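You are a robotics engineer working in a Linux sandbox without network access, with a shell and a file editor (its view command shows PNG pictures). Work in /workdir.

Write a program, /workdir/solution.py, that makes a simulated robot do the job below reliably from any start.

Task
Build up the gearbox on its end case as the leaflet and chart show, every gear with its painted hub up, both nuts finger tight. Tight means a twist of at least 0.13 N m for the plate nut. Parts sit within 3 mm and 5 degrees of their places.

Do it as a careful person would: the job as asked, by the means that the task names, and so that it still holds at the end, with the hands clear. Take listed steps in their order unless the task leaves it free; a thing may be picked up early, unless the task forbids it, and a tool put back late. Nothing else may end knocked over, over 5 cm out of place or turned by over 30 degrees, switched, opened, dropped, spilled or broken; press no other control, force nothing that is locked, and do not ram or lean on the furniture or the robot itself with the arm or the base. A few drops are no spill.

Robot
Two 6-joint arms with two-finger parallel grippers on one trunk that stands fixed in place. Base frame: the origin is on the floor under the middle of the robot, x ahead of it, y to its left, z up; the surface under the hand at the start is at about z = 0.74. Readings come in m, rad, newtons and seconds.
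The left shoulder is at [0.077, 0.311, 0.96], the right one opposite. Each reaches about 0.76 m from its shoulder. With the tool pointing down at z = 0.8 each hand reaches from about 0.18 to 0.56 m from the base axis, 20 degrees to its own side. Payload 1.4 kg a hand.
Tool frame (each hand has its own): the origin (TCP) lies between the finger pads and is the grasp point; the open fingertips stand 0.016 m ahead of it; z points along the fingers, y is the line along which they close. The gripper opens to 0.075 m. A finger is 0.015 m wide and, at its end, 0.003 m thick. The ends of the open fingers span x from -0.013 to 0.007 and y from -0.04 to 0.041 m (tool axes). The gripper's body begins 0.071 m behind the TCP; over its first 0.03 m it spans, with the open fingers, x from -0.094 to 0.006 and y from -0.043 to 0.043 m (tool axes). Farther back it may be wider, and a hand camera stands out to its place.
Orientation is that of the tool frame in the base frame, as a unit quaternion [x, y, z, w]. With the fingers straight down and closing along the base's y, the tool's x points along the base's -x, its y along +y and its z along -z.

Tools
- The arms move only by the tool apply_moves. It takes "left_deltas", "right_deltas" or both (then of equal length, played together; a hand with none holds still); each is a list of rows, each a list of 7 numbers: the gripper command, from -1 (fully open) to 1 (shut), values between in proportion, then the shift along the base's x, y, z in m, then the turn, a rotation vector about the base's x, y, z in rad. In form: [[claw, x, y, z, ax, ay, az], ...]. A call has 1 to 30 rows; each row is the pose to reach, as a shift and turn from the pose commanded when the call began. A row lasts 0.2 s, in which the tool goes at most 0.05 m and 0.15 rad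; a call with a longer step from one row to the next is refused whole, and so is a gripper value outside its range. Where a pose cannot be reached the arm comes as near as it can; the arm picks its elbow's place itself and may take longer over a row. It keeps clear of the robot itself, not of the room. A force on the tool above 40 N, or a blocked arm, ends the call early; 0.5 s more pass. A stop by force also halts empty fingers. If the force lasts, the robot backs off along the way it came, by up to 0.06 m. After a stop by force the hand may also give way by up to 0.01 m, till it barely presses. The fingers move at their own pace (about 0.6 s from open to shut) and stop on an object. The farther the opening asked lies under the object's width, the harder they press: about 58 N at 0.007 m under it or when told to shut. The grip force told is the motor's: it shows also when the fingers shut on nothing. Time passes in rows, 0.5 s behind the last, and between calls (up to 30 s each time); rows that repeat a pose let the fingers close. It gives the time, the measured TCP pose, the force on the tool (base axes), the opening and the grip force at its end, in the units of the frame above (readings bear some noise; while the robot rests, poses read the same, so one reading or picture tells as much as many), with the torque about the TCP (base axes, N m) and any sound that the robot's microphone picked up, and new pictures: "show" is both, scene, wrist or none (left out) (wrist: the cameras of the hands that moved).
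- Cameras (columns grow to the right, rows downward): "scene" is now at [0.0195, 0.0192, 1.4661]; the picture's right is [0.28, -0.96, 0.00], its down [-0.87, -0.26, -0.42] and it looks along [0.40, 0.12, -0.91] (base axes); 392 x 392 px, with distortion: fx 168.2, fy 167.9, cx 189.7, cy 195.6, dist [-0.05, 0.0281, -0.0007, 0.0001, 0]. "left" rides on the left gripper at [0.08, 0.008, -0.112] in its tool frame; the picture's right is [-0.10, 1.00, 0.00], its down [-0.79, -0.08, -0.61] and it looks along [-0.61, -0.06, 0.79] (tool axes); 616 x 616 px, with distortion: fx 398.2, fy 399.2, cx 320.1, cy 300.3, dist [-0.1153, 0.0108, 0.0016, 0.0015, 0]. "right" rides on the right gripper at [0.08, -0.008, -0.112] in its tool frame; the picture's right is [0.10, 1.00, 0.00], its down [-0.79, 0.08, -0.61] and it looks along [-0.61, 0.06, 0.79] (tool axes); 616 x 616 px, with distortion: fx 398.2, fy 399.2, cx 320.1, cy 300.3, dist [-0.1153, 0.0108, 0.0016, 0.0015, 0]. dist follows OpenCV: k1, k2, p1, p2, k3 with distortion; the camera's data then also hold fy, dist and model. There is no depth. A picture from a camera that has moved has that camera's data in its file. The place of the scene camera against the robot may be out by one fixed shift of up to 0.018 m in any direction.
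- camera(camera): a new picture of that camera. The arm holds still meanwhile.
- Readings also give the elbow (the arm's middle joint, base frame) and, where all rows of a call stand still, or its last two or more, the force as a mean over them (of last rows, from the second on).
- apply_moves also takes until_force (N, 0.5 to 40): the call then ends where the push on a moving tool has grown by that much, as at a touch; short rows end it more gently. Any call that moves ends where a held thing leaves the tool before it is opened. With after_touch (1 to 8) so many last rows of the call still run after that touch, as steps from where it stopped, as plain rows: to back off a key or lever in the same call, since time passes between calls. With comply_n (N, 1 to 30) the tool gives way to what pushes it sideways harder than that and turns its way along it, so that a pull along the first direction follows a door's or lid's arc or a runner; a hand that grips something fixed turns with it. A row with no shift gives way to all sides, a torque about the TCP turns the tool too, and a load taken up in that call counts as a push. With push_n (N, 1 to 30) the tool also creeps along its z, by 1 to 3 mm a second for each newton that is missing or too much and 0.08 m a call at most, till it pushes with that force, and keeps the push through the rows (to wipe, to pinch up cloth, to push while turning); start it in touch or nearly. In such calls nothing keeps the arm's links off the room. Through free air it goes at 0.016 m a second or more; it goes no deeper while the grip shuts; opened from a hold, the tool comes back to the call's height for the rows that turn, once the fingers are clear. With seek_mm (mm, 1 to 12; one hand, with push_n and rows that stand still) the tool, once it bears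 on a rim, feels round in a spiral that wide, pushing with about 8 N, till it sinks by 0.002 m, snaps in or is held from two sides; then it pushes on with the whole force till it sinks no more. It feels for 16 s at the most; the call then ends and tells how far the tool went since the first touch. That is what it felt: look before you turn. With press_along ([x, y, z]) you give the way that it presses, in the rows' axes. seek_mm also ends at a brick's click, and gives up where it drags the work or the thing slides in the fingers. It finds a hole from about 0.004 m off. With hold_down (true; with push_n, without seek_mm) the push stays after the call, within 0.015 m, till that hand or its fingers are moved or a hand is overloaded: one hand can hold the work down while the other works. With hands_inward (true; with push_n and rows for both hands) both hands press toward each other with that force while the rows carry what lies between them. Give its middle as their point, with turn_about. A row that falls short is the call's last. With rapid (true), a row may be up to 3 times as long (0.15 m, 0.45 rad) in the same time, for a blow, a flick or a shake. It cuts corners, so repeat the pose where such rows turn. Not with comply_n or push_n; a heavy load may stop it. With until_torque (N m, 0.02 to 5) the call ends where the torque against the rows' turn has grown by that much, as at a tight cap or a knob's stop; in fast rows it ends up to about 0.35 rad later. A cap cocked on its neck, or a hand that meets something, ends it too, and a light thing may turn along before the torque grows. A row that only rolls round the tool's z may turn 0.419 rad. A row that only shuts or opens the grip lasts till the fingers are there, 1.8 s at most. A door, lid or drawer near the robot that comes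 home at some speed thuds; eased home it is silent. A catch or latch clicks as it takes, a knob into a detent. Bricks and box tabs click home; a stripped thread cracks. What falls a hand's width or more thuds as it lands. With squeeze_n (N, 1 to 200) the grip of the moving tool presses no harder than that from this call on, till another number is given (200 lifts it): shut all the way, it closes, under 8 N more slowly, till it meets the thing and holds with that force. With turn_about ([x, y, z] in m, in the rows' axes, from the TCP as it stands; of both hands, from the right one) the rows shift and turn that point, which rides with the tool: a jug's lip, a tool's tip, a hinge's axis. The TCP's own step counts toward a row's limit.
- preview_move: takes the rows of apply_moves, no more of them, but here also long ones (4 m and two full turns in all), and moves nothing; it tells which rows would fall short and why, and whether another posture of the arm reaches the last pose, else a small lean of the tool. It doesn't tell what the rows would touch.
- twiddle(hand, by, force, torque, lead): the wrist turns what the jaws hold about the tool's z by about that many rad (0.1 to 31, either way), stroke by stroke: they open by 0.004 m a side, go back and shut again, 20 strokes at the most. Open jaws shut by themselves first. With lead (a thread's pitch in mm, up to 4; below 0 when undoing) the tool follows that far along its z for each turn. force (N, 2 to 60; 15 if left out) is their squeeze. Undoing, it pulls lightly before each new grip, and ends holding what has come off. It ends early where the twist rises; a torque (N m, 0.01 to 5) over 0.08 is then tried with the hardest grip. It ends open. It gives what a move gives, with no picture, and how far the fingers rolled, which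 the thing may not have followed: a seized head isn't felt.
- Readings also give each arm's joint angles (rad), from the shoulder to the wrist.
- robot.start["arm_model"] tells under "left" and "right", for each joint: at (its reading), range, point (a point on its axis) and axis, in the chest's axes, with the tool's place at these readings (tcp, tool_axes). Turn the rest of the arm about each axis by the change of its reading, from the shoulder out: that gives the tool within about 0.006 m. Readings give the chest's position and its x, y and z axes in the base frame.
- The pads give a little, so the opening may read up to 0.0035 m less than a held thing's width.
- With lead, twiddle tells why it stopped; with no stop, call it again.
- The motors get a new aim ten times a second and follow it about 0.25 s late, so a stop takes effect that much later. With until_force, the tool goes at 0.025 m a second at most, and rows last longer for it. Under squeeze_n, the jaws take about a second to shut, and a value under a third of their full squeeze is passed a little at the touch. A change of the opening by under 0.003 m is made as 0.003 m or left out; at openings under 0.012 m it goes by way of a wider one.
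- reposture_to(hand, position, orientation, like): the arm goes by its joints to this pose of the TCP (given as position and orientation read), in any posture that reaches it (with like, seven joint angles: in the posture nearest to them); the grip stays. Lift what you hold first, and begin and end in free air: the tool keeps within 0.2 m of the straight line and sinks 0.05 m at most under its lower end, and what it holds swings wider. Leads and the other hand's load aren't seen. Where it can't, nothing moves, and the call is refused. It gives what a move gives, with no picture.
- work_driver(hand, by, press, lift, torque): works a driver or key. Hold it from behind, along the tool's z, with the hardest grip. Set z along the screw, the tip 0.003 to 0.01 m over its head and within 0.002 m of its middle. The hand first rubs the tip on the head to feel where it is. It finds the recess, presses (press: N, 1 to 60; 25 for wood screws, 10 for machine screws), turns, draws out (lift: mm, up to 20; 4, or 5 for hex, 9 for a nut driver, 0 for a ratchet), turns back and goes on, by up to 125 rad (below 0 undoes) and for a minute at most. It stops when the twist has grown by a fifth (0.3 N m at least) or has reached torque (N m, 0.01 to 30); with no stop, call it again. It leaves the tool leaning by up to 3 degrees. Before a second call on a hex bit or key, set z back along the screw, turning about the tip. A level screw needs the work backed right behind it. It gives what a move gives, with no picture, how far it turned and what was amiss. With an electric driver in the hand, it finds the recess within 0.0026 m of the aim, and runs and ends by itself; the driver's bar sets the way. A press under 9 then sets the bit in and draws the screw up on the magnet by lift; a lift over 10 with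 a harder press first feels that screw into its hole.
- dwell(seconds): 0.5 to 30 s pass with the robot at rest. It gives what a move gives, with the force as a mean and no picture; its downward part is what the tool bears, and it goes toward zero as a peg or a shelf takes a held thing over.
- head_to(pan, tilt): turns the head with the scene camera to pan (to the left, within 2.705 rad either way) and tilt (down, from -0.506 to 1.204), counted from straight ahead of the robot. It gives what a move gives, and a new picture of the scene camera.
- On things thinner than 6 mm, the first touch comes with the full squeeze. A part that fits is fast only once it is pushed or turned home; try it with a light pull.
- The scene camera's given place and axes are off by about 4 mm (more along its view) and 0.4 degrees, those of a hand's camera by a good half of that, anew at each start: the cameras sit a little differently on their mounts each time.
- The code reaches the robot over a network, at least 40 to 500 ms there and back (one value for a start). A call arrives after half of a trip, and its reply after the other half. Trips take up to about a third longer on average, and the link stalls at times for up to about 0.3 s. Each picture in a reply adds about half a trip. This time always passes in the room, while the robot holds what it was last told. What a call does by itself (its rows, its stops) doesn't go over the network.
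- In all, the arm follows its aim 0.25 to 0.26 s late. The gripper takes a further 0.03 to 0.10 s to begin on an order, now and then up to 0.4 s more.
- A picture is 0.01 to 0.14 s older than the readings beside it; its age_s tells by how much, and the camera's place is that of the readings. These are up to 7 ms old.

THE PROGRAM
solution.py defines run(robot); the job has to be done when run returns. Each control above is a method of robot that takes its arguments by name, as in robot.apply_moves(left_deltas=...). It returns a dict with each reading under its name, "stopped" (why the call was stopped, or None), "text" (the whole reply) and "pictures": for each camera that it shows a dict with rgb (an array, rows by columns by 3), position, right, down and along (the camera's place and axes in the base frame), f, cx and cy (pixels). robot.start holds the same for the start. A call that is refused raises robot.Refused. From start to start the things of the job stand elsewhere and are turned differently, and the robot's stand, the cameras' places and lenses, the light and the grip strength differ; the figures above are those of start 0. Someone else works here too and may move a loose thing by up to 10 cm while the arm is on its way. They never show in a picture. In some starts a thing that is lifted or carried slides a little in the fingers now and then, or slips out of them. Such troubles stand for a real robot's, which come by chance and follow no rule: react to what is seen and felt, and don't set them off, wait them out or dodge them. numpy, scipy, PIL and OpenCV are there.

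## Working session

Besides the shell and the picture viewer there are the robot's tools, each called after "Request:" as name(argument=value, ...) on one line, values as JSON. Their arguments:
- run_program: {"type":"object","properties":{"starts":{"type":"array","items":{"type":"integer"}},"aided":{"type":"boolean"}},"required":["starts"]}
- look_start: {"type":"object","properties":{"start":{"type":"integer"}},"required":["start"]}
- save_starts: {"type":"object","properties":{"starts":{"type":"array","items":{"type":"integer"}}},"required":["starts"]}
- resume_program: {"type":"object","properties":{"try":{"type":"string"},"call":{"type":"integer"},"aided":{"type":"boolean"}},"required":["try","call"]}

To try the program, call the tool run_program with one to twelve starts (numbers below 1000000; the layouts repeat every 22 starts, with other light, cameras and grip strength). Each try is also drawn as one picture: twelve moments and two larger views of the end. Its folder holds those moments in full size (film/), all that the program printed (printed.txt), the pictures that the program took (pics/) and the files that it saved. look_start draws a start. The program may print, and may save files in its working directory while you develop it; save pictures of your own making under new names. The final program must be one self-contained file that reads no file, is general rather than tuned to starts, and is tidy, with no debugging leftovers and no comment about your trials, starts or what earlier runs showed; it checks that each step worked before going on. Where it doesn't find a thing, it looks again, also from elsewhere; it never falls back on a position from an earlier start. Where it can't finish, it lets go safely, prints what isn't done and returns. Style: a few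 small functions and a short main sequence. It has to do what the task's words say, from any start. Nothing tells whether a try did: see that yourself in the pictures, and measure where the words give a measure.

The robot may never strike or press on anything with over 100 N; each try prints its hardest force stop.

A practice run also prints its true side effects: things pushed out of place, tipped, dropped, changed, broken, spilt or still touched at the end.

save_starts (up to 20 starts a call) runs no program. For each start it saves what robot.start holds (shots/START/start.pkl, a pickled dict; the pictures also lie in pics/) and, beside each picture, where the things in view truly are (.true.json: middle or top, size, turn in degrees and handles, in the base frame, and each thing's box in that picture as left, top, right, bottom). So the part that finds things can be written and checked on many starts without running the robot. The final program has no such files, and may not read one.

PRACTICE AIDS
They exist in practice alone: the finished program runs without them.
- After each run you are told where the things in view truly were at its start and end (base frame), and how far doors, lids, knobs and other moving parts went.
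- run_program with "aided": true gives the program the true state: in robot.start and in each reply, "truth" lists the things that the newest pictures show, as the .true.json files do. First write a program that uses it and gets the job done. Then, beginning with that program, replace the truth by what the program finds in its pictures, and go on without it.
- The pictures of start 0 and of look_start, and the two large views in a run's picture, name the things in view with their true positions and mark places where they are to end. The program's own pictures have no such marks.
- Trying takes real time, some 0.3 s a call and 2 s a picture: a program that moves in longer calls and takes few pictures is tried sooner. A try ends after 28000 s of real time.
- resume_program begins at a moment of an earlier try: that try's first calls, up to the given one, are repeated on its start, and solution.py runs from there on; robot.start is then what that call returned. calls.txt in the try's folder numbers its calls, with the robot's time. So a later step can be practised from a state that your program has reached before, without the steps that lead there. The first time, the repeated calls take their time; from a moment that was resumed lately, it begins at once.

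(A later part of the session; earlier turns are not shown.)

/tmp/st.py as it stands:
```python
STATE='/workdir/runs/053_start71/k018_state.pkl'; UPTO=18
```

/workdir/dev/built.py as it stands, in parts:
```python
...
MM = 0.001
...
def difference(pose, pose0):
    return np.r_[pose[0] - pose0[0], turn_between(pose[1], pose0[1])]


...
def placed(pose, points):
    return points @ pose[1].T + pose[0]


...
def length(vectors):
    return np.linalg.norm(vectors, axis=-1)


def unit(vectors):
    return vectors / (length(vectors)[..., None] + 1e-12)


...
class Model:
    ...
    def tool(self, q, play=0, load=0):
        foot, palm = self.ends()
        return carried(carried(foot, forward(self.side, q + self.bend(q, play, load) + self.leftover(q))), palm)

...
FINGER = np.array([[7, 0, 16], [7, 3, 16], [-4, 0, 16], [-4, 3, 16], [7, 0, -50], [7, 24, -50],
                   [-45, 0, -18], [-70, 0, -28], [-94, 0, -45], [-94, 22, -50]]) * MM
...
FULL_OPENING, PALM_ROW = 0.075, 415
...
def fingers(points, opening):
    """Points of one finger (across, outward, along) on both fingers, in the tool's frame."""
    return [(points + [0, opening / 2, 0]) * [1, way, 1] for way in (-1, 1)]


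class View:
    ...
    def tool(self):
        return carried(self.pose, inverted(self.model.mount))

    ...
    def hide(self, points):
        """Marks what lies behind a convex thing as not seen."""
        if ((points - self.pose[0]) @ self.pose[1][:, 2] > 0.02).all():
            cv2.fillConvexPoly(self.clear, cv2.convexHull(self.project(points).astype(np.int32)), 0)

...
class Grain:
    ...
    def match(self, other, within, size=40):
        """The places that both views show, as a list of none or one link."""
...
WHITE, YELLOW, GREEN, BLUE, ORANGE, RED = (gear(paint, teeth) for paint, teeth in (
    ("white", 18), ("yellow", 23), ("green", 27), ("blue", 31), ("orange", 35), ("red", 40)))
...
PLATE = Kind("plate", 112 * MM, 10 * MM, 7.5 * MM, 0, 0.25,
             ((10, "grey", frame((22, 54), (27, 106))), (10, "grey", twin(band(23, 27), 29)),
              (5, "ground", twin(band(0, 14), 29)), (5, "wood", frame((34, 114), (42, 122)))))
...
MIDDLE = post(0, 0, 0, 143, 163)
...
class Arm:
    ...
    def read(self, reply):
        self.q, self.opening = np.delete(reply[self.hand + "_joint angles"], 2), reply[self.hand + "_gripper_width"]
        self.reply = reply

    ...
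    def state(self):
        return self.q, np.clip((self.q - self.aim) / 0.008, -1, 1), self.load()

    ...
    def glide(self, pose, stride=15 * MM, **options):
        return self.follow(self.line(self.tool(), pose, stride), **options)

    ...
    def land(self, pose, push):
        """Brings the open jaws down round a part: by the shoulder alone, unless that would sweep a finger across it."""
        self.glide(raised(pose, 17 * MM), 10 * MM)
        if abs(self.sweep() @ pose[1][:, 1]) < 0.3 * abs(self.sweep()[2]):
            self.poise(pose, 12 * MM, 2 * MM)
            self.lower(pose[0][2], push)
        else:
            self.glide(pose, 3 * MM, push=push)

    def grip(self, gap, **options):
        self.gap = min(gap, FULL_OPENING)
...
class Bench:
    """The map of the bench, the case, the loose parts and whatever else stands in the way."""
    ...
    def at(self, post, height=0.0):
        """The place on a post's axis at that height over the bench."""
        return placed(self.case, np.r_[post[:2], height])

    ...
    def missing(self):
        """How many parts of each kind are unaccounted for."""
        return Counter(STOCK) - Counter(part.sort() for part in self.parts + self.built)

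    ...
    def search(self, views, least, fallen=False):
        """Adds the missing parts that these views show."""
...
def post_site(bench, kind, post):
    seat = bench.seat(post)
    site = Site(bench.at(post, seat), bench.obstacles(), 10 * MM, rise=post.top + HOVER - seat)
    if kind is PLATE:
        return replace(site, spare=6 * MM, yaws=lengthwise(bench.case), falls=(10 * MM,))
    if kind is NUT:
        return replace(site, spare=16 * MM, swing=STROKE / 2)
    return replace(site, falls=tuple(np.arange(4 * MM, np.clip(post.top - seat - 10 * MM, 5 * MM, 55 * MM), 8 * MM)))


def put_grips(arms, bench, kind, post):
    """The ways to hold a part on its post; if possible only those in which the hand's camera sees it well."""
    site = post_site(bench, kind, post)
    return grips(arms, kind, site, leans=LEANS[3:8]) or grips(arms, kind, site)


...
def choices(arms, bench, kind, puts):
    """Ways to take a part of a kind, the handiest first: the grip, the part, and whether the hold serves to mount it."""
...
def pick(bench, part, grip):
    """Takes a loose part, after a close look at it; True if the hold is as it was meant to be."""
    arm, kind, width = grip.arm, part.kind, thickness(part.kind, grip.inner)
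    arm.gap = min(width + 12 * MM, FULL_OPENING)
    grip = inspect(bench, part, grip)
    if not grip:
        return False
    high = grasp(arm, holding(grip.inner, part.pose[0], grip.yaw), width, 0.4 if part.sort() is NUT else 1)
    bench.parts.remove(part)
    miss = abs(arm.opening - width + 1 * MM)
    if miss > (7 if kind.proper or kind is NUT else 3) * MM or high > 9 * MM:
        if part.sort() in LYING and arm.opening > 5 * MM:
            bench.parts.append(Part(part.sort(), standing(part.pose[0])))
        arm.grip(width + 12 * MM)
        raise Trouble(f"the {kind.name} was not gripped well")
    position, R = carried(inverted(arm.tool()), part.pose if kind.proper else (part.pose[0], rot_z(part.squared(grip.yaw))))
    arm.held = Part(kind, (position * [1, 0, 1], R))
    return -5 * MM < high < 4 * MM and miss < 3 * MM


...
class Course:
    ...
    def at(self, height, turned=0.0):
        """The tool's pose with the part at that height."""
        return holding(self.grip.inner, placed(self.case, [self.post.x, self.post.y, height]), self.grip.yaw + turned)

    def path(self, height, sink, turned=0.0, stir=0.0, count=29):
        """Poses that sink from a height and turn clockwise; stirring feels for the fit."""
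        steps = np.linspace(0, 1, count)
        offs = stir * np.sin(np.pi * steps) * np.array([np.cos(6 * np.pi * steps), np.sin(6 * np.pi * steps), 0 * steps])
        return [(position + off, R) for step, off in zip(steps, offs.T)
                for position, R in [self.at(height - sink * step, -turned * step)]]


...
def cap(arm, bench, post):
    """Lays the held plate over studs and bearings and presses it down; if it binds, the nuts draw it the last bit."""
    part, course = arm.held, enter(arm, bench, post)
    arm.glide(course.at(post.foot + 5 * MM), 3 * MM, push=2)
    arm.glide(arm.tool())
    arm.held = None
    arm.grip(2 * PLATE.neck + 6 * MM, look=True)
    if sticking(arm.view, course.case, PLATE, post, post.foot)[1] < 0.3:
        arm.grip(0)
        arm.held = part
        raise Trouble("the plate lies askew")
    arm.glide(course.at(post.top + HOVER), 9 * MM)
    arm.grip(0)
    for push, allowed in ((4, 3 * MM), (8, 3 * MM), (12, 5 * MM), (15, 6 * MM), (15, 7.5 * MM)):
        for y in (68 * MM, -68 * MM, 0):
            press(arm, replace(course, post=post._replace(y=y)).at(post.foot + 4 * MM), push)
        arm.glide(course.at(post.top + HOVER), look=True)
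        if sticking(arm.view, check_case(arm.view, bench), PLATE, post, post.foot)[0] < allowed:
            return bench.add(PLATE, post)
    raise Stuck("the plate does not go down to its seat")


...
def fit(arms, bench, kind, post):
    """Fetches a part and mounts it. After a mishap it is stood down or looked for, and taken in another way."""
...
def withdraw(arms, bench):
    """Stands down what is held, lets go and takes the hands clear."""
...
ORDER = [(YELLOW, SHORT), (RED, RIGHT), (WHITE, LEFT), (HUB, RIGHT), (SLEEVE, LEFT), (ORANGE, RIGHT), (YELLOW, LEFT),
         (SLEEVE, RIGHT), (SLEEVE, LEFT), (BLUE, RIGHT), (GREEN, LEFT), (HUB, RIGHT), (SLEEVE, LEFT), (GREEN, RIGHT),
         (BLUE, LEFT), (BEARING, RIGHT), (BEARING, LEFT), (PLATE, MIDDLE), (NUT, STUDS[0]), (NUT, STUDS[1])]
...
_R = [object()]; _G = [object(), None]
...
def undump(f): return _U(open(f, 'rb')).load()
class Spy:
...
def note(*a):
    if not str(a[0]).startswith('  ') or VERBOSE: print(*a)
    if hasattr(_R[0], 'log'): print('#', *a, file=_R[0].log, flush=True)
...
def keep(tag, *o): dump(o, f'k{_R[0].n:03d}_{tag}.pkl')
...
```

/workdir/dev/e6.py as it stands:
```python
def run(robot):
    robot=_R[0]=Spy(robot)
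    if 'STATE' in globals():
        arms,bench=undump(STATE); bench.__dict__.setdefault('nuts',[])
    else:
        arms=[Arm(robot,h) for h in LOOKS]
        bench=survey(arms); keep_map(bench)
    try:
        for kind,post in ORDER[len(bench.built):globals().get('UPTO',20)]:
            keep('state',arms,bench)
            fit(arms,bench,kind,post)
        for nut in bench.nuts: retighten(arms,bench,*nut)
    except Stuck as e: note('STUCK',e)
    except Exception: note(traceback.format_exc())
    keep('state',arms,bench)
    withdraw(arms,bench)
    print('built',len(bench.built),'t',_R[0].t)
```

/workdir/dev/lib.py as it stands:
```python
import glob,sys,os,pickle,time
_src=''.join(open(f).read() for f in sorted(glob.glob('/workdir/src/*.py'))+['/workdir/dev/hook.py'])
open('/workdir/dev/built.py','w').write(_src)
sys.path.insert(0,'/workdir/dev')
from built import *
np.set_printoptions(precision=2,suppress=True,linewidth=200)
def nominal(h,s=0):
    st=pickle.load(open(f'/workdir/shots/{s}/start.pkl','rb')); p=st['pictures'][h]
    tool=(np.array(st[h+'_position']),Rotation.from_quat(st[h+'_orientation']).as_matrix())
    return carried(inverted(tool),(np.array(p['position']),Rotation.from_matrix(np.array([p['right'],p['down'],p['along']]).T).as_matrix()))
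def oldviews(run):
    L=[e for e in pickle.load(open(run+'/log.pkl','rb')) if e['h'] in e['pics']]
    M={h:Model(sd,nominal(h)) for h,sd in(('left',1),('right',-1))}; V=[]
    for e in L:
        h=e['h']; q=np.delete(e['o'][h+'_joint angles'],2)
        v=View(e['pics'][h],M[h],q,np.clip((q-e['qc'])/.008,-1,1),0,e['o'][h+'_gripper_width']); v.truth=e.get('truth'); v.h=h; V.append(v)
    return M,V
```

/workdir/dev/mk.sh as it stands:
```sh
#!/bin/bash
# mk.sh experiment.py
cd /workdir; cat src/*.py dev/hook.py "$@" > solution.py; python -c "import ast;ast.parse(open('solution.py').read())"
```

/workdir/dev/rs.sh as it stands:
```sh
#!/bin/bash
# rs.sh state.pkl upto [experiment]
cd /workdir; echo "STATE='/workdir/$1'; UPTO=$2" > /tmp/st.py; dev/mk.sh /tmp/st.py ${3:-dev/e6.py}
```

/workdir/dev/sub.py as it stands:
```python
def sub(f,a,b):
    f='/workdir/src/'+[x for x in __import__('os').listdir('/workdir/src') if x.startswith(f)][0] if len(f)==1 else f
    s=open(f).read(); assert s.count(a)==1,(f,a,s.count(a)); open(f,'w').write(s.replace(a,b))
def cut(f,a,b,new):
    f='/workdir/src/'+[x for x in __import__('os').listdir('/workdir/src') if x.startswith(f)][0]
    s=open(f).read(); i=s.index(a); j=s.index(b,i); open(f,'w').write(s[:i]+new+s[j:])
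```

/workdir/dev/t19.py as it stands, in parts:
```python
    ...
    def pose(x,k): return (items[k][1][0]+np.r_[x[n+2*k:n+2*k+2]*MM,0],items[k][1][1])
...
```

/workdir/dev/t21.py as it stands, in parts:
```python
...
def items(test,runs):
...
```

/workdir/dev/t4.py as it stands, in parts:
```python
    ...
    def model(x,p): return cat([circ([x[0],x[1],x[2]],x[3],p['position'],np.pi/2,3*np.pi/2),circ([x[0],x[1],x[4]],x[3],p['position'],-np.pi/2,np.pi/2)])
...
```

```bash
cd /workdir && cat > dev/t70.py <<'E'
import sys; sys.path.insert(0,'/workdir/dev')
from lib import *; import built as B
B.calibrate=lambda v:[]
for run in sorted(glob.glob(sys.argv[1])):
    if not os.path.exists(run+'/map.pkl'): continue
    V=undump(run+'/map.pkl')
    for v in V:
        v.clear=np.ones(v.rgb.shape[:2],np.uint8)
        for f in fingers(FINGER,FULL_OPENING): v.hide(placed(v.tool(),f))
        v.clear[PALM_ROW:]=0; v.clear=cv2.erode(v.clear,np.ones((7,7)),borderValue=0)
    N=[]; B.note=lambda *a:N.append(a)
    b=Bench(V)
    G=B.Grain; B.Grain=lambda *a:None
    _,old=undump(sorted(glob.glob(run+'/k*state.pkl'))[0]); B.Grain=G
    worst=max((min([length(p.pose[0]-q.pose[0]) for q in b.parts if q.kind is p.kind] or [9]),p.kind.name) for p in old.parts)
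    low=sorted((float(n[2]),n[1]) for n in N)[:3]
    print(run[-12:],len(old.parts),len(b.parts),'worst %.1f %s'%(worst[0]*1e3,worst[1]),'case',length(difference(b.case,old.case)).round(4),len(b.walls),len(old.walls),low,flush=True)
E
(python dev/t70.py '/workdir/runs/058_*' > /tmp/a.txt 2>&1 &) ; sleep 3; python dev/t70.py '/workdir/runs/053_*'; sleep 5; cat /tmp/a.txt
```

```text
/053_start68 20 20 worst 0.2 plate case 0.0 219 219 [(0.48, 'nut'), (0.48, 'nut'), (0.57, 'yellow gear')]
/053_start69 20 20 worst 0.3 plate case 0.0 222 222 [(0.35, 'yellow gear'), (0.48, 'nut'), (0.52, 'yellow gear')]
/053_start70 20 20 worst 0.3 plate case 0.0 255 252 [(0.45, 'nut'), (0.45, 'yellow gear'), (0.5, 'nut')]
/053_start71 20 20 worst 0.2 plate case 0.0001 237 237 [(0.47, 'yellow gear'), (0.48, 'yellow gear'), (0.54, 'nut')]
/053_start72 20 20 worst 0.4 plate case 0.0001 246 243 [(0.57, 'yellow gear'), (0.58, 'white gear'), (0.6, 'yellow gear')]
/053_start73 20 20 worst 0.5 plate case 0.0 225 225 [(0.46, 'yellow gear'), (0.52, 'nut'), (0.57, 'nut')]
/053_start74 20 20 worst 0.3 sleeve case 0.0 228 231 [(0.35, 'nut'), (0.53, 'yellow gear'), (0.54, 'yellow gear')]
/053_start75 20 20 worst 2.2 plate case 0.0 222 222 [(0.51, 'yellow gear'), (0.54, 'nut'), (0.67, 'yellow gear')]
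/053_start76 20 20 worst 0.2 plate case 0.0 270 267 [(0.44, 'yellow gear'), (0.52, 'nut'), (0.59, 'yellow gear')]
/053_start77 20 20 worst 0.4 plate case 0.0 207 207 [(0.46, 'nut'), (0.6, 'yellow gear'), (0.69, 'yellow gear')]
/053_start78 20 20 worst 0.5 plate case 0.0001 225 225 [(0.33, 'yellow gear'), (0.4, 'nut'), (0.41, 'yellow gear')]
/053_start79 20 20 worst 0.2 plate case 0.0001 243 243 [(0.39, 'yellow gear'), (0.4, 'nut'), (0.42, 'yellow gear')]
/058_start80 20 20 worst 0.6 plate case 0.0001 219 219 [(0.39, 'nut'), (0.45, 'nut'), (0.5, 'yellow gear')]
/058_start81 20 20 worst 0.4 yellow gear case 0.0 267 270 [(0.53, 'yellow gear'), (0.57, 'nut'), (0.57, 'nut')]
/058_start82 20 20 worst 0.1 plate case 0.0 270 270 [(0.41, 'nut'), (0.59, 'yellow gear'), (0.62, 'nut')]
/058_start83 20 20 worst 0.2 plate case 0.0 252 252 [(0.41, 'yellow gear'), (0.52, 'yellow gear'), (0.58, 'nut')]
/058_start84 20 20 worst 0.1 brass hub case 0.0 231 231 [(0.54, 'nut'), (0.57, 'yellow gear'), (0.61, 'nut')]
/058_start85 20 20 worst 0.2 plate case 0.0 270 270 [(0.43, 'yellow gear'), (0.45, 'nut'), (0.59, 'nut')]
/058_start88 20 20 worst 0.6 plate case 0.0 264 264 [(0.41, 'yellow gear'), (0.54, 'nut'), (0.61, 'yellow gear')]
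/058_start89 20 20 worst 0.4 plate case 0.0 222 222 [(0.39, 'nut'), (0.57, 'yellow gear'), (0.67, 'yellow gear')]
/058_start90 20 20 worst 1.0 plate case 0.0001 216 216 [(0.49, 'nut'), (0.51, 'nut'), (0.56, 'yellow gear')]
/058_start91 20 20 worst 0.1 plate case 0.0001 222 222 [(0.45, 'nut'), (0.56, 'yellow gear'), (0.68, 'nut')]
/058_start92 20 20 worst 0.4 plate case 0.0 252 252 [(0.38, 'yellow gear'), (0.39, 'yellow gear'), (0.42, 'nut')]
/058_start94 20 20 worst 0.8 plate case 0.0 249 249 [(0.4, 'yellow gear'), (0.58, 'orange gear'), (0.58, 'yellow gear')]
```

```bash
cd /workdir && ls runs/058_start84/*state.pkl | tail -4; awk '$1+0>=385 && $1+0<=415 && !/^#/ {p=1} $1+0>415 && !/^#/ {p=0} p' runs/058_start84/log.txt | sed 's/  */ /g' | cut -c1-130 | head -80
```

```text
runs/058_start84/k306_state.pkl
runs/058_start84/k335_state.pkl
runs/058_start84/k380_state.pkl
runs/058_start84/k528_state.pkl
385 967.5 apply_moves {'right_deltas': 4, 'show': 'none'} None []
386 969.5 apply_moves {'right_deltas': 7, 'show': 'none'} None []
# landed [ 0.9 -2.8 -1.1 -5.4 -5.2 -7.3]
387 970.9 apply_moves {'right_deltas': 3, 'show': 'none', 'squeeze_n': 200} None []
# down [ 0.2 -2.7 -1.1 -4.6 -2.4 -7. ] width 14.0 [-1.5, -1.5, 2.3]
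# stand plate [449.9 -55. 759.3] [19.7 90. ]
# room 20
388 975.8 apply_moves {'right_deltas': 16, 'show': 'none'} None []
389 978.2 apply_moves {'right_deltas': 9, 'show': 'none'} None []
390 980.0 apply_moves {'right_deltas': 6, 'show': 'none'} None []
391 981.3 apply_moves {'right_deltas': 3, 'show': 'none'} None []
392 982.5 apply_moves {'right_deltas': 3, 'show': 'none'} None []
# > plate left True cost 1.2 [ 25. 269.7] [449.6 -50. ]
# room 20
393 987.1 apply_moves {'right_deltas': 20, 'show': 'none'} None []
394 988.1 apply_moves {'left_deltas': 2, 'show': 'none'} None []
395 988.8 reposture_to {'hand': 'left', 'position': [0.24863658957935525, 0.520636267454107, 1.0011570235616856], 'like': [-0.7976
# room 20
396 994.5 apply_moves {'left_deltas': 25, 'show': 'wrist'} None []
# loc 69 [ 0.8 0.5 -0. 0.5 -1.1 2.1]
# see 0.73 plate [ 1.2 2. -0.2 -2.9 -3.1 2.6]
397 997.9 apply_moves {'left_deltas': 5, 'show': 'none'} None []
398 1000.2 apply_moves {'left_deltas': 9, 'show': 'none'} None []
# poise [ 0.3 -0.4 12.6] [ 0.7 -1.6 3.8 -1.3 -6.4 0.9]
399 1002.0 apply_moves {'left_deltas': 6, 'show': 'none'} None []
# landed [ 0.6 -1.2 2.8 -0.2 0.3 -1.7]
400 1003.4 apply_moves {'left_deltas': 3, 'show': 'none', 'squeeze_n': 200} None []
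# down [ 0.2 -1.2 3. -0.2 2.7 -0.1] width 13.6 [-2.1, 2.3, 1.6]
# room 20
401 1008.2 apply_moves {'left_deltas': 21, 'show': 'none'} None []
402 1010.5 apply_moves {'left_deltas': 9, 'show': 'wrist'} None []
# held 0.71 [ 0.1 0.2 0. -0.1 -5.9 1.5]
# case 0.70 [ 0.3 -0.1 0.5 0.7 0.3 0.3]
403 1013.1 apply_moves {'left_deltas': 9, 'show': 'none'} None []
# poise [-1.2 0.8 7.9] [ 1.5 0.6 -1.2 1.1 -4. 1.6]
404 1015.8 apply_moves {'left_deltas': 9, 'show': 'none'} stopped in row 9 (left hand): the held thing left the tool; the commande
# poise [ 3.7 -2. 16.6] [ 1.5 0.6 -1.2 1.1 -4. 1.6]
# on [ 4.4 -2.3 16.6 -12.4 -40. -3.6] [-0.8, 0.3, -0.7]
405 1016.7 apply_moves {'left_deltas': 2, 'show': 'none'} None []
406 1017.5 reposture_to {'hand': 'left', 'position': [0.5059143656989026, 0.1595565252906474, 0.9645639863287077], 'like': [0.3186
# room 20
407 1019.1 apply_moves {'left_deltas': 5, 'show': 'none'} None []
408 1021.5 apply_moves {'left_deltas': 9, 'show': 'wrist'} None []
# seat 0.27 [ 0.1 0.5 -0.1 0. 0. -0. ]
# Trying again: the plate slipped out
# room 20
409 1023.8 apply_moves {'left_deltas': 7, 'show': 'wrist'} None []
# loc 422 [ 0. 0.1 -0.2 -0.5 0.7 0.9]
# room 20
410 1026.2 apply_moves {'left_deltas': 8, 'show': 'wrist'} None []
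# loc 342 [-0.2 0.1 -0.4 -0.5 1.9 0.6]
# found plate 0.46 [695.9 205.3 740. ]
# > plate left False cost 0.5 [43. 75.] [695.9 205.3]
# room 20
411 1032.4 apply_moves {'left_deltas': 15, 'show': 'wrist'} None []
# loc 16 [-0.1 0.5 -0.4 1.1 0.9 0.2]
# see 0.45 None None
# Trying again: the plate is not where it seemed to be
# room 20
412 1037.4 apply_moves {'left_deltas': 14, 'show': 'wrist'} None []
# loc 463 [ 0. 0.3 -0.3 1.4 0.7 0.9]
# room 20
413 1040.1 apply_moves {'left_deltas': 9, 'show': 'wrist'} None []
# loc 317 [ 0.2 1.1 0.3 0.8 -1.4 3.2]
# found plate 0.42 [453.9 326.3 740. ]
# > plate left True cost 1.1 [30. 6.] [453.9 326.3]
# room 20
414 1045.0 apply_moves {'left_deltas': 10, 'show': 'wrist'} None []
# loc 22 [ 0.4 -0.1 0.3 -0.6 -1.4 0.1]
# see 0.45 None None
# Trying again: the plate is not where it seemed to be
# room 20
415 1049.4 apply_moves {'left_deltas': 10, 'show': 'wrist'} None []
# loc 314 [-0.5 -0.7 -0.3 -1.6 2. -1. ]
# room 20
```

```bash
cd /workdir && for r in 053_start70 053_start72 058_start83 058_start92; do echo == $r; grep -n -B16 -A12 "yellow gear was not gripped" runs/$r/log.txt | grep "#" | grep -v "room\|loc" | sed 's/  */ /g' | cut -c1-130; done
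```

```text
== 053_start70
262-# low [-0.7 -0.4 -0.8 2.7 8.9 -4.1] [0.4, -0.5, -1.1]
264-# seat 0.98 [-1.2 -1.3 -1.2 0. -0. -0. ]
266-# > yellow gear left True cost 0.9 [25. 54.9] [288.8 371.9]
270-# see 1.00 yellow gear [ 0.1 -0.5 0.2 -0. 0. 0. ]
273-# landed [ -2.5 -0.7 -1.9 -13.1 10.7 -1.5]
275-# down [ -2.4 -0.7 -2.3 -11.2 11.1 -2.3] width 0.0 [0.0, -0.3, 1.1]
277:# Trying again: the yellow gear was not gripped well
284-# found yellow gear 0.60 [309.7 393.4 740. ]
285-# found upset yellow gear 0.06 [305.1 392.5 740. ]
286-# > yellow gear left True cost 0.7 [25. 43.] [309.7 393.4]
== 053_start72
206-# low [ 0.3 0.8 -1.5 6.5 9.8 2. ] [0.0, -0.3, -1.3]
208-# seat 1.00 [ 0.1 1.7 -0.5 -0. 0. 0. ]
210-# > yellow gear left True cost 0.9 [25. 65.8] [275.5 350.9]
214-# see 1.00 yellow gear [ 0.5 -0.1 -0.4 -0. 0. -0. ]
217-# landed [-3.2 -1.3 -1.6 -9.6 7.6 -1.7]
219-# down [-3.5 -1.8 -2.1 -9.7 12.4 -5.4] width 0.0 [-1.0, -0.1, 3.8]
221:# Trying again: the yellow gear was not gripped well
228-# found yellow gear 0.45 [284.4 372.2 740. ]
229-# found upset yellow gear 0.06 [280. 370.6 740. ]
230-# > yellow gear left True cost 0.9 [25. 62.8] [284.4 372.2]
== 058_start83
208-# low [ 0.2 -0.9 -0.2 -6.6 4. -2.6] [0.3, -0.3, -1.9]
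210-# seat 0.98 [ 0.9 -0.9 0.5 0. 0. -0. ]
212-# > yellow gear left True cost 0.8 [25. 52.] [298.1 396.1]
216-# see 1.00 yellow gear [ 0.6 0.2 -0.4 -0. 0. -0. ]
219-# landed [-3.1 -2.3 -1.9 -5.5 9.8 -5.7]
221-# down [-3. -1.5 -1.5 -4.9 7.9 -2.7] width 0.0 [0.3, -0.4, 2.6]
223:# Trying again: the yellow gear was not gripped well
230-# found yellow gear 0.48 [312.8 414.6 740. ]
231-# found upset yellow gear 0.07 [599. 435.3 740. ]
232-# > yellow gear left True cost 0.7 [25. 39.4] [312.8 414.6]
== 058_start92
237-# see 0.97 yellow gear [ 1.5 -0.5 -0.4 -0. 0. -0. ]
240-# landed [-2.8 -2.7 -2.5 -9.4 8. -4.8]
243-# landed [ -3. -2.8 -2.7 -10.1 11.1 -4.8]
246-# landed [ -3.1 -2.1 -3. -10.4 12.1 -1.9]
249-# landed [-2.7 -2. -1.7 -9.6 8.2 -1.7]
251-# down [-2.5 -1. -2.1 -3.7 6.6 -2.3] width 0.0 [0.5, -0.3, 1.6]
253:# Trying again: the yellow gear was not gripped well
260-# found yellow gear 0.39 [303.9 391. 740. ]
261-# found upset yellow gear 0.06 [300. 389.6 740. ]
262-# > yellow gear left True cost 0.8 [25. 50.5] [303.9 391. ]
```

```bash
cd /workdir && sed -n 212,222p runs/058_start83/log.txt | cut -c1-120; ls runs/058_start83/*state.pkl | head -8; cat > dev/t71.py <<'E'
import glob,re,collections,numpy as np
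D=collections.defaultdict(list)
for f in sorted(glob.glob('/workdir/runs/0[45][389]_*/log.txt')):
    L=open(f).read().split('\n'); cur=None
    for l in L:
        m=re.match(r'#\s+> (.*) (left|right) (True|False) cost \S+ \[(.*?)\] \[(.*?)\]',l)
        if m: cur=[m[1],False,m[2],np.array(m[5].split(),float)]
        elif cur and 'poise' in l: cur[1]=True
        elif cur and l.startswith('#    down'):
            v=np.array(re.search(r'\[(.*?)\]',l)[1].split(),float); w=float(re.search(r'width (\S+)',l)[1])
            D[cur[0],cur[1]].append(np.r_[v[:3],w]); 
            if cur[0]=='yellow gear' and not cur[1]: print(f[14:-8],cur[2:],v[:3],w)
            cur=None
for k,v in sorted(D.items()):
    v=np.array(v); print(k,len(v),v.mean(0).round(1),v.std(0).round(1),'empty',(v[:,3]<3).sum())
E
python dev/t71.py
```

```text
#   > yellow gear left True cost 0.8 [25. 52.] [298.1 396.1]
#   room 20
100 303.7 apply_moves {'left_deltas': 15, 'show': 'wrist'} None []
#    loc 79 [-0.  -0.4 -0.1 -1.1  0.2 -1. ]
#    see 1.00 yellow gear [ 0.6  0.2 -0.4 -0.   0.  -0. ]
101 305.5 apply_moves {'left_deltas': 4, 'show': 'none'} None []
102 308.1 apply_moves {'left_deltas': 7, 'show': 'none'} None []
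#    landed [-3.1 -2.3 -1.9 -5.5  9.8 -5.7]
103 309.6 apply_moves {'left_deltas': 3, 'show': 'none', 'squeeze_n': 200} None []
#    down [-3.  -1.5 -1.5 -4.9  7.9 -2.7] width 0.0 [0.3, -0.4, 2.6]
104 311.2 apply_moves {'left_deltas': 3, 'show': 'none'} None []
runs/058_start83/k020_state.pkl
runs/058_start83/k034_state.pkl
runs/058_start83/k047_state.pkl
runs/058_start83/k060_state.pkl
runs/058_start83/k073_state.pkl
runs/058_start83/k086_state.pkl
runs/058_start83/k099_state.pkl
runs/058_start83/k119_state.pkl
049_start59 ['left', array([253.9, 321.6])] [-1.8 -1.3  1.3] 28.6
049_start59 ['left', array([257.5, 318.9])] [-0.9 -0.9  1.2] 28.9
049_start61 ['left', array([297.5, 397.3])] [-2.2 -1.  -0.9] 0.0
049_start66 ['left', array([262.8, 324.8])] [-0.2  0.7  1.1] 28.6
053_start70 ['left', array([288.8, 371.9])] [-2.4 -0.7 -2.3] 0.0
053_start72 ['left', array([275.5, 350.9])] [-3.5 -1.8 -2.1] 0.0
053_start72 ['left', array([284.4, 372.2])] [-1.2 -0.5  1. ] 29.2
058_start81 ['left', array([254.2, 321.6])] [-1.3 -1.3  0.9] 28.6
058_start83 ['left', array([298.1, 396.1])] [-3.  -1.5 -1.5] 0.0
058_start88 ['left', array([263.8, 324.6])] [-1.4  0.1  0.9] 28.7
058_start92 ['left', array([288. , 371.9])] [-2.5 -1.  -2.1] 0.0
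058_start92 ['left', array([303.9, 391. ])] [-0.4 -0.9  0.8] 28.6
058_start94 ['left', array([276.2, 351.5])] [-1.6 -1.3  0.9] 29.0
('bearing', False) 7 [-1.9  0.9 -0.1 40.8] [0.9 2.3 0.3 0.2] empty 0
('bearing', True) 96 [ 0.  -0.1  0.2 40.5] [0.7 1.2 0.5 0.2] empty 0
('blue gear', True) 82 [ 1.  -0.5  1.  28.7] [0.7 0.9 0.5 3.2] empty 1
('brass hub', True) 96 [ 0.  -0.3  0.  54.1] [0.9 1.1 0.6 5.6] empty 1
('green gear', False) 2 [-1.2 -0.2  1.2 29.1] [0.4 0.  0.  0.1] empty 0
('green gear', True) 71 [ 1.2 -0.1  1.2 29. ] [0.7 0.8 0.5 0.2] empty 0
('nut', False) 1 [-3.1 -1.2 -2.2 16. ] [0. 0. 0. 0.] empty 0
('nut', True) 101 [-0.1 -0.4  0.2 16. ] [0.9 1.6 1.3 0.3] empty 0
('orange gear', False) 3 [-1.5 -2.8  0.7 29.1] [0.3 0.8 0.3 0.1] empty 0
('orange gear', True) 39 [ 1.6  0.1  0.9 29. ] [0.6 0.8 0.4 0.2] empty 0
('plate', False) 26 [-0.9 -0.2 -0.9 13.5] [0.9 1.4 1.5 2.7] empty 1
('plate', True) 37 [-0.7 -0.1  0.  16.9] [ 0.8  1.1  1.4 11.7] empty 1
('red gear', True) 41 [ 0.5 -0.2  0.9 29.2] [0.8 0.8 0.9 0.2] empty 0
('sleeve', False) 11 [-1.3  0.  -1.  24. ] [2.1 2.4 1.1 7.6] empty 1
('sleeve', True) 192 [-0.3 -0.5 -0.3 26.5] [1.  1.4 0.8 0.2] empty 0
('white gear', True) 41 [ 0.1 -0.8 -0.4 33.6] [0.9 0.9 0.6 0.2] empty 0
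('yellow gear', False) 13 [-1.7 -0.9 -0.1 17.7] [ 0.9  0.6  1.4 14. ] empty 5
('yellow gear', True) 65 [ 1.8  0.1  0.8 28.9] [1.  1.2 0.7 0.2] empty 0
```

```bash
cd /workdir/dev && python - <<'E'
from sub import *
sub('e','''            self.glide(pose, 3 * MM, push=push)

    def grip''','''            trail = 2 * MM * unit((pose[0] - self.model.shoulder) * [1, 1, 0])
            self.glide((pose[0] + trail, pose[1]), 3 * MM, push=push)

    def grip''')
sub('h','''    arm.gap = min(width + 12 * MM, FULL_OPENING)
''','''    arm.gap = min(width + (9 if kind is YELLOW else 12) * MM, FULL_OPENING)
''')
E
cat > e14.py <<'E'
def run(robot):
    robot=_R[0]=Spy(robot)
    arms,bench=undump(STATE)
    for a in arms: a.read(robot.start); a.aim=a.q; a.adrift=True; a.held=None; a.gap=a.opening
    bench.parts=[p for p in bench.parts if p.kind is not PLATE]
    try:
        for kind,post in ORDER[len(bench.built):globals().get('UPTO',20)]:
            keep('state',arms,bench)
            fit(arms,bench,kind,post)
    except Stuck as e: note('STUCK',e)
    except Exception: note(traceback.format_exc())
    withdraw(arms,bench)
    print('built',len(bench.built),'t',_R[0].t)
E
cd ..; dev/rs.sh runs/058_start84/k380_state.pkl 18 dev/e14.py
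```

```text
(no output)
```

Request:
resume_program(try="058_start84", call=408)

```text
start 84: the program ran to its end; ended at 1028 s after 3 calls; force stops 0; side effects: none; picture: runs/059_start84/film.png
truly, at the start (base frame, m): eighteen tooth gear middle [0.59, 0.433, 0.75], turned -26.0 degrees; forty tooth gear middle [0.605, 0.581, 0.75], turned -48.0 degrees; twenty-three tooth gear middle [0.478, 0.558, 0.75], turned 110.0 degrees; spacer sleeve middle [0.348, -0.048, 0.745], turned 43.0 degrees; synchro hub middle [0.404, -0.197, 0.745], turned 14.0 degrees; twenty-three tooth gear middle [0.392, 0.339, 0.75], turned -150.0 degrees; thirty-five tooth gear middle [0.391, 0.439, 0.75], turned -153.0 degrees; spacer sleeve middle [0.687, 0.058, 0.745], turned 80.0 degrees; spacer sleeve middle [0.543, -0.166, 0.745], turned -167.0 degrees; twenty-seven tooth gear middle [0.376, 0.582, 0.75], turned 81.0 degrees; thirty-one tooth gear middle [0.493, 0.469, 0.75], turned 86.0 degrees; spacer sleeve middle [0.358, -0.128, 0.745], turned -76.0 degrees; synchro hub middle [0.311, 0.085, 0.745], turned 55.0 degrees; thirty-one tooth gear middle [0.687, 0.204, 0.75], turned 74.0 degrees; twenty-seven tooth gear middle [0.501, 0.384, 0.75], turned 164.0 degrees; sealed bearing middle [0.654, -0.057, 0.746], turned -9.0 degrees
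truly, at the end (base frame, m): eighteen tooth gear middle [0.5, 0.189, 0.78], turned -54.0 degrees; forty tooth gear middle [0.5, 0.131, 0.78], turned -67.0 degrees; twenty-three tooth gear middle [0.465, 0.209, 0.78], turned 79.0 degrees; synchro hub middle [0.5, 0.131, 0.855], turned 3.0 degrees; twenty-three tooth gear middle [0.5, 0.189, 0.81], turned -167.0 degrees; thirty-five tooth gear middle [0.5, 0.131, 0.81], turned -165.0 degrees; twenty-seven tooth gear middle [0.5, 0.189, 0.84], turned 11.0 degrees; thirty-one tooth gear middle [0.5, 0.131, 0.84], turned 58.0 degrees; synchro hub middle [0.5, 0.131, 0.795], turned 24.0 degrees; thirty-one tooth gear middle [0.5, 0.189, 0.87], turned 68.0 degrees; twenty-seven tooth gear middle [0.5, 0.131, 0.87], turned 132.0 degrees; sealed bearing middle [0.5, 0.131, 0.886], turned 32.0 degrees; sealed bearing middle [0.5, 0.189, 0.886], turned 90.0 degrees; bearing plate middle [0.623, 0.16, 0.75], turned 107.0 degrees; plate nut middle [0.384, -0.361, 0.747], turned -41.0 degrees; plate nut middle [0.431, -0.102, 0.747], turned -88.0 degrees
STUCK the plate cannot be brought to its place
built 17 t 1027.7
```

```bash
cd /workdir && cut -c1-200 runs/059_start84/log.txt | head -30
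```

```text
# STUCK the plate cannot be brought to its place
1 1023.1 apply_moves {'left_deltas': 2, 'show': 'none'} None []
2 1023.9 reposture_to {'hand': 'left', 'position': [0.5005734495950634, 0.1607322673882228, 0.9632465045207734], 'like': [0.3185691487794028, 0.5499206503089519, 0.0, 1.1942025095459972, 1.00893628156
#   room 20
3 1027.7 apply_moves {'left_deltas': 16, 'show': 'none'} None []
```

```bash
cd /workdir && python - <<'E'
import sys; sys.path.insert(0,'dev')
from lib import *; import built as B
arms,bench=undump('runs/058_start84/k380_state.pkl')
print(len(bench.grains),B._G[1],bench.missing(),[p.kind.name for p in bench.parts],len(put_grips(arms,bench,PLATE,MIDDLE)))
E
cat runs/059_start84/printed.txt; ls runs/059_start84
```

```text
16 /workdir/runs/058_start84/map.pkl Counter() ['plate', 'nut', 'nut'] 0
STUCK the plate cannot be brought to its place
built 17 t 1027.7
calls.txt
film
film.png
k000_state.pkl
log.txt
pics
printed.txt
solution.py
```

```bash
cd /workdir && diff -r src_058 src | cut -c1-170
```

```text
diff -r src_058/d_find.py src/d_find.py
48,50c48,50
< PLATE = Kind("plate", 112 * MM, 10 * MM, 7.5 * MM, 3.5 * MM, 0.25,
<              ((10, "grey", frame((22, 54), (27, 106))), (5, "wood", twin(band(0, 14), 29)),
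<               (5, "wood", frame((34, 114), (42, 122)))))
---
> PLATE = Kind("plate", 112 * MM, 10 * MM, 7.5 * MM, 0, 0.25,
>              ((10, "grey", frame((22, 54), (27, 106))), (10, "grey", twin(band(23, 27), 29)),
>               (5, "ground", twin(band(0, 14), 29)), (5, "wood", frame((34, 114), (42, 122)))))
157c157
<             fits, seen = (cv2.filter2D(image, -1, kernel / kernel.sum()) for image in (share * seen, seen))
---
>             fits, seen = (cv2.filter2D(image * self.open, -1, kernel / kernel.sum()) for image in (share * seen, seen))
178,180c178,180
<     def within(self, outline, taken=(), doubtful=()):
<         """Keeps later finds inside an outline and off the discs (x, y, radius) that are taken; doubtful places count less."""
<         self.open = cv2.erode(cv2.fillConvexPoly(np.zeros(self.shape, np.float32), self.cells(outline), 1), disc(8 * MM / self.cell))
---
>     def within(self, outline, taken=()):
>         """From now on only what lies inside an outline counts, and off the discs (x, y, radius) that are taken."""
>         self.open = cv2.fillConvexPoly(np.zeros(self.shape, np.float32), self.cells(outline), 1)
182,184c182
<             cv2.circle(self.open, self.cells((x, y)).tolist(), int(radius / self.cell), 0, -1)
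<         for place in doubtful:
<             self.open *= cv2.circle(np.ones_like(self.open), self.cells(place).tolist(), int(12 * MM / self.cell), 0.65, -1)
---
>             cv2.circle(self.open, self.cells((x, y)).tolist(), round(radius / self.cell), 0, -1)
187,188c185,186
<     def find(self, kind, count=1, yaws=(0.0,)):
<         """The best places for such things, as (score, position, yaw)."""
---
>     def find(self, kind, count=1, yaws=(0.0,), doubtful=()):
>         """The best places for such things, as (score, position, yaw); doubtful places count less."""
190c188,190
<         scores, found = all_scores.max(0) * self.open, []
---
>         scores, found = all_scores.max(0) * cv2.erode(self.open, disc(min(0.6 * kind.radius, 12 * MM) / self.cell)), []
>         for place in doubtful:
>             scores *= cv2.circle(np.ones_like(scores), self.cells(place).tolist(), int(12 * MM / self.cell), 0.65, -1)
diff -r src_058/e_arm.py src/e_arm.py
155c155,156
<             self.glide(pose, 3 * MM, push=push)
---
>             trail = 2 * MM * unit((pose[0] - self.model.shoulder) * [1, 1, 0])
>             self.glide((pose[0] + trail, pose[1]), 3 * MM, push=push)
diff -r src_058/g_bench.py src/g_bench.py
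85c85
<     def taken(self, margin):
---
>     def taken(self, margin=0.0):
109,110c109,110
<             taken = self.taken(min(0.6 * kind.radius, 12 * MM))
<             plan.within(self.outline, taken, [part.pose[0] for part in self.duds if part.sort() is kind])
---
>             plan.within(self.outline, self.taken())
>             duds = [part.pose[0] for part in self.duds if part.sort() is kind]
112c112,113
<             finds = [(score * trust, Part(lie, standing(*place))) for lie, trust in lies for score, *place in plan.find(lie, count, yaws)]
---
>             finds = [(score * trust, Part(lie, standing(*place)))
>                      for lie, trust in lies for score, *place in plan.find(lie, count, yaws, duds)]
diff -r src_058/h_work.py src/h_work.py
196c196
<     arm.gap = min(width + 12 * MM, FULL_OPENING)
---
>     arm.gap = min(width + (9 if kind is YELLOW else 12) * MM, FULL_OPENING)
200c200
<     high = grasp(arm, holding(grip.inner, part.pose[0], grip.yaw), width, 0.4 if part.sort() in (NUT, PLATE) else 1)
---
>     high = grasp(arm, holding(grip.inner, part.pose[0], grip.yaw), width, 0.4 if part.sort() is NUT else 1)
210c210
<     return high < 4 * MM and miss < 3 * MM
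---
>     return -5 * MM < high < 4 * MM and miss < 3 * MM
```

```bash
cd /workdir && cat > dev/t72.py <<'E'
import glob,re,numpy as np
R=[]
for f in sorted(glob.glob('/workdir/runs/0[45]*/log.txt')):
    L=open(f).read().split('\n'); cur=None
    for l in L:
        m=re.match(r'#\s+> (.*) (left|right) (True|False) cost',l)
        if m:
            cur=None
            if m[1]=='plate' and m[3]=='True': cur=[f[14:-8],None,[]]; R.append(cur)
        elif cur and l.startswith('#    down'): cur[1]=float(re.search(r'\[(.*?)\]',l)[1].split()[2])
        elif cur and l.startswith('#    on'): cur[2].append('on'+re.search(r'\[(.*?)\]',l)[1].split()[2])
        elif cur and l.startswith('#    seat'): cur[2].append('s'+re.search(r'\[(.*?)\]',l)[1].split()[2])
        elif cur and ('Trying' in l or 'stand' in l): cur[2].append(l[2:45]); cur=None
for r in sorted([r for r in R if r[1] is not None],key=lambda r:r[1]): print(r[0],r[1],' '.join(r[2]))
E
python dev/t72.py
```

```text
042_start48 -3.8 on-11.2 s1.1 s1.
042_start51 -3.4 on-10.3 s0.5 s-0.3
058_start90 -2.8 on-9.1 s1.4 s-0.4
056_start68 -2.7 on-11.4 s-0.2 s-0.4
049_start58 -2.6 on-11.3 s8.1 s-0.3
049_start63 -2.0 on-12.5 s0.2 s-0.4
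049_start67 -1.9 on-9.1 s6.4 s2.4 s2.1 s0.6
042_start53 -1.8 on-9.3 s6.1 s0.2
058_start91 -1.7 on-10.9 s0.4 s-0.2
053_start74 -1.6 on-9.1 s8.1 s5.3 s4.8 s3.8
049_start61 -1.5 on-11.3 s-0.7 s-0.2
058_start92 -1.5 on-8.8 s-0.1 s-1.6
058_start85 -1.4 on-9. s-0.2 s-0.4
049_start57 -1.3 on-11.5 s-1. s-0.2
053_start72 -1.3 on-12.4 s1. s-0.1
053_start76 -1.3 on-13.1 s5.4 s-0.1
058_start83 -1.3 on-8.4 s0.1 s-0.1
042_start50 -1.1 on-12.2 s1. s-0.2
042_start52 -1.0 on-13. s6. s-0.5
058_start89 -1.0 on-10.2 s6.2 s4.9 s4.4 s2.4
058_start94 -1.0 on-11.9 s0.9 s-0.2
053_start77 -0.9 on-8.4 s5.8 s3.6 s1.3 s0.3
049_start59 -0.8 on-11.7 s0.4 s-0.5
053_start79 -0.8 on-13.8 s-0.2 s-0.2
053_start70 -0.6 on-11.8 s-0.8 s-0.
049_start54 -0.5 on-8.8 s4.9 s2.5 s1.1 s0.6
049_start66 -0.5 on-9.3 s5.5 s0.9
053_start73 -0.5 on-14.2 s-0.6 s-0.4
058_start80 -0.5 on-8.3 s4.9 s0.5
042_start37 -0.4 on-8.2 s0.2 s-0.4
042_start44 -0.1 on-10.6 s6.8 s5.6 s4.6 s3.9
053_start69 0.0 on-12.3 s5. s2.5 s0.8
049_start55 0.1 on-12.1 s7.4 s3.8 s2.2 s1.
055_start78 0.1 on-9.9 s0.4 s-0.3
053_start71 0.3 on-8.2 s-0.2 s0.4
056_start68 0.3 Trying again: the plate slipped out
053_start75 0.5 on-8.6 s0.4 s-0.2
042_start23 0.6 on-13.4 s4. s4.4 s3.7 s3.
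042_start45 0.6 on-14.8 s0.2 s-0.2
058_start81 0.6 on-12. s-0.1 s-0.4
058_start88 0.7 on-13.1 s5.9 s-0.2
042_start47 0.9 on-10.1 s3.8 s3.2 s3. s2.6
053_start68 0.9 on-6.8 Trying again: the plate slipped out
056_start68 1.0 Trying again: the plate slipped out
058_start82 1.0 on-1. on-12.8 s0.1 s-0.2
042_start49 2.4 on-9.7 s0.7 s-0.3
042_start46 2.5 on-14.1 s-0.1 s-0.4
053_start69 2.7 Trying again: the plate slipped out
058_start84 3.0 on16.6 s-0.1 Trying again: the plate slipped out
```

```bash
cd /workdir/dev && python - <<'E'
from sub import *
sub('i','falls=(10 * MM,))','falls=(13.5 * MM,))')
sub('i','course.at(post.foot + 5 * MM), 3 * MM, push=2)','course.at(post.foot + 8 * MM), 3 * MM, push=2)')
sub('i','.at(post.foot + 4 * MM), push)','.at(post.foot + 7.5 * MM), push)')
E
cd ..; python - <<'E'
import sys; sys.path.insert(0,'dev')
from lib import *; import built as B
B.Grain=lambda *a:None
for run in sorted(glob.glob('runs/05[38]_*')):
    for f in sorted(glob.glob(run+'/k*state.pkl'))[17:18]:
        arms,bench=undump(f)
        if len(bench.built)!=17: continue
        puts=put_grips(arms,bench,PLATE,MIDDLE); w=list(islice(choices(arms,bench,PLATE,puts),1))
        print(run,len(puts),[(round(x[0].cost,1),x[2]) for x in w])
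E
dev/rs.sh runs/058_start84/k380_state.pkl 18 dev/e14.py
```

```text
runs/053_start68 0 [(np.float64(0.4), False)]
runs/053_start69 0 [(np.float64(0.6), False)]
runs/053_start70 0 [(np.float64(0.3), False)]
runs/053_start71 0 [(np.float64(0.3), False)]
runs/053_start72 0 [(np.float64(0.1), False)]
runs/053_start73 0 [(np.float64(2.2), False)]
runs/053_start74 0 [(np.float64(0.2), False)]
runs/053_start75 0 [(np.float64(1.7), False)]
runs/053_start76 0 [(np.float64(0.2), False)]
runs/053_start77 0 [(np.float64(0.4), False)]
runs/053_start78 0 [(np.float64(0.7), False)]
runs/053_start79 0 [(np.float64(0.8), False)]
runs/058_start80 0 [(np.float64(0.1), False)]
runs/058_start81 0 [(np.float64(0.2), False)]
runs/058_start82 0 [(np.float64(0.2), False)]
runs/058_start83 0 [(np.float64(0.3), False)]
runs/058_start84 0 [(np.float64(0.3), False)]
runs/058_start85 0 [(np.float64(0.2), False)]
runs/058_start88 0 [(np.float64(0.3), False)]
runs/058_start89 0 [(np.float64(0.7), False)]
runs/058_start90 0 [(np.float64(0.4), False)]
runs/058_start91 0 [(np.float64(0.6), False)]
runs/058_start92 0 [(np.float64(0.3), False)]
runs/058_start94 0 [(np.float64(0.1), False)]Traceback (most recent call last):
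  File "<stdin>", line 2, in <module>
  File "/workdir/dev/sub.py", line 3, in sub
    s=open(f).read(); assert s.count(a)==1,(f,a,s.count(a)); open(f,'w').write(s.replace(a,b))
                             ^^^^^^^^^^^^^
AssertionError: ('/workdir/src/i_build.py', 'falls=(10 * MM,))', 0)
```

Request:
resume_program(try="058_start84", call=408)

```text
start 84: the program ran to its end; ended at 1028 s after 3 calls; force stops 0; side effects: none; picture: runs/060_start84/film.png
truly, at the start (base frame, m): eighteen tooth gear middle [0.59, 0.433, 0.75], turned -26.0 degrees; forty tooth gear middle [0.605, 0.581, 0.75], turned -48.0 degrees; twenty-three tooth gear middle [0.478, 0.558, 0.75], turned 110.0 degrees; spacer sleeve middle [0.348, -0.048, 0.745], turned 43.0 degrees; synchro hub middle [0.404, -0.197, 0.745], turned 14.0 degrees; twenty-three tooth gear middle [0.392, 0.339, 0.75], turned -150.0 degrees; thirty-five tooth gear middle [0.391, 0.439, 0.75], turned -153.0 degrees; spacer sleeve middle [0.687, 0.058, 0.745], turned 80.0 degrees; spacer sleeve middle [0.543, -0.166, 0.745], turned -167.0 degrees; twenty-seven tooth gear middle [0.376, 0.582, 0.75], turned 81.0 degrees; thirty-one tooth gear middle [0.493, 0.469, 0.75], turned 86.0 degrees; spacer sleeve middle [0.358, -0.128, 0.745], turned -76.0 degrees; synchro hub middle [0.311, 0.085, 0.745], turned 55.0 degrees; thirty-one tooth gear middle [0.687, 0.204, 0.75], turned 74.0 degrees; twenty-seven tooth gear middle [0.501, 0.384, 0.75], turned 164.0 degrees; sealed bearing middle [0.654, -0.057, 0.746], turned -9.0 degrees
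truly, at the end (base frame, m): eighteen tooth gear middle [0.5, 0.189, 0.78], turned -54.0 degrees; forty tooth gear middle [0.5, 0.131, 0.78], turned -67.0 degrees; twenty-three tooth gear middle [0.465, 0.209, 0.78], turned 79.0 degrees; synchro hub middle [0.5, 0.131, 0.855], turned 3.0 degrees; twenty-three tooth gear middle [0.5, 0.189, 0.81], turned -167.0 degrees; thirty-five tooth gear middle [0.5, 0.131, 0.81], turned -165.0 degrees; twenty-seven tooth gear middle [0.5, 0.189, 0.84], turned 11.0 degrees; thirty-one tooth gear middle [0.5, 0.131, 0.84], turned 58.0 degrees; synchro hub middle [0.5, 0.131, 0.795], turned 24.0 degrees; thirty-one tooth gear middle [0.5, 0.189, 0.87], turned 68.0 degrees; twenty-seven tooth gear middle [0.5, 0.131, 0.87], turned 132.0 degrees; sealed bearing middle [0.5, 0.131, 0.886], turned 32.0 degrees; sealed bearing middle [0.5, 0.189, 0.886], turned 90.0 degrees; bearing plate middle [0.623, 0.16, 0.75], turned 107.0 degrees; plate nut middle [0.384, -0.361, 0.747], turned -41.0 degrees; plate nut middle [0.431, -0.102, 0.747], turned -88.0 degrees
STUCK the plate cannot be brought to its place
built 17 t 1027.7
```

```bash
cd /workdir && grep -n "falls=(" src/*.py; cd dev; python - <<'E'
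from sub import *
sub('h','falls=(10 * MM,))','falls=(13.5 * MM,))')
sub('i','course.at(post.foot + 5 * MM), 3 * MM, push=2)','course.at(post.foot + 8 * MM), 3 * MM, push=2)')
sub('i','.at(post.foot + 4 * MM), push)','.at(post.foot + 7.5 * MM), push)')
E
cd ..; python - <<'E'
import sys; sys.path.insert(0,'dev')
from lib import *; import built as B
B.Grain=lambda *a:None
for run in sorted(glob.glob('runs/05[38]_*')):
    for f in sorted(glob.glob(run+'/k*state.pkl'))[17:18]:
        arms,bench=undump(f)
        if len(bench.built)!=17: continue
        puts=put_grips(arms,bench,PLATE,MIDDLE); w=list(islice(choices(arms,bench,PLATE,puts),1))
        print(run,len(puts),[(round(float(x[0].cost),1),x[2]) for x in w],end='; ')
E
dev/rs.sh runs/058_start84/k380_state.pkl 18 dev/e14.py
```

```text
src/h_work.py:67:        return replace(site, spare=6 * MM, yaws=lengthwise(bench.case), falls=(10 * MM,))
runs/053_start68 5 [(2.3, True)]; runs/053_start69 5 [(0.6, False)]; runs/053_start70 5 [(0.3, False)]; runs/053_start71 5 [(0.3, False)]; runs/053_start72 5 [(1.4, True)]; runs/053_start73 5 [(2.2, False)]; runs/053_start74 6 [(1.9, True)]; runs/053_start75 5 [(1.7, False)]; runs/053_start76 5 [(1.2, True)]; runs/053_start77 4 [(2.0, True)]; runs/053_start78 5 [(2.5, True)]; runs/053_start79 5 [(0.8, False)]; runs/058_start80 5 [(0.1, False)]; runs/058_start81 5 [(1.2, True)]; runs/058_start82 5 [(0.2, False)]; runs/058_start83 5 [(0.3, False)]; runs/058_start84 5 [(0.3, False)]; runs/058_start85 5 [(1.2, True)]; runs/058_start88 5 [(1.3, True)]; runs/058_start89 5 [(0.7, False)]; runs/058_start90 5 [(2.5, True)]; runs/058_start91 5 [(0.6, False)]; runs/058_start92 5 [(0.3, False)]; runs/058_start94 5 [(1.4, True)]; 
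```

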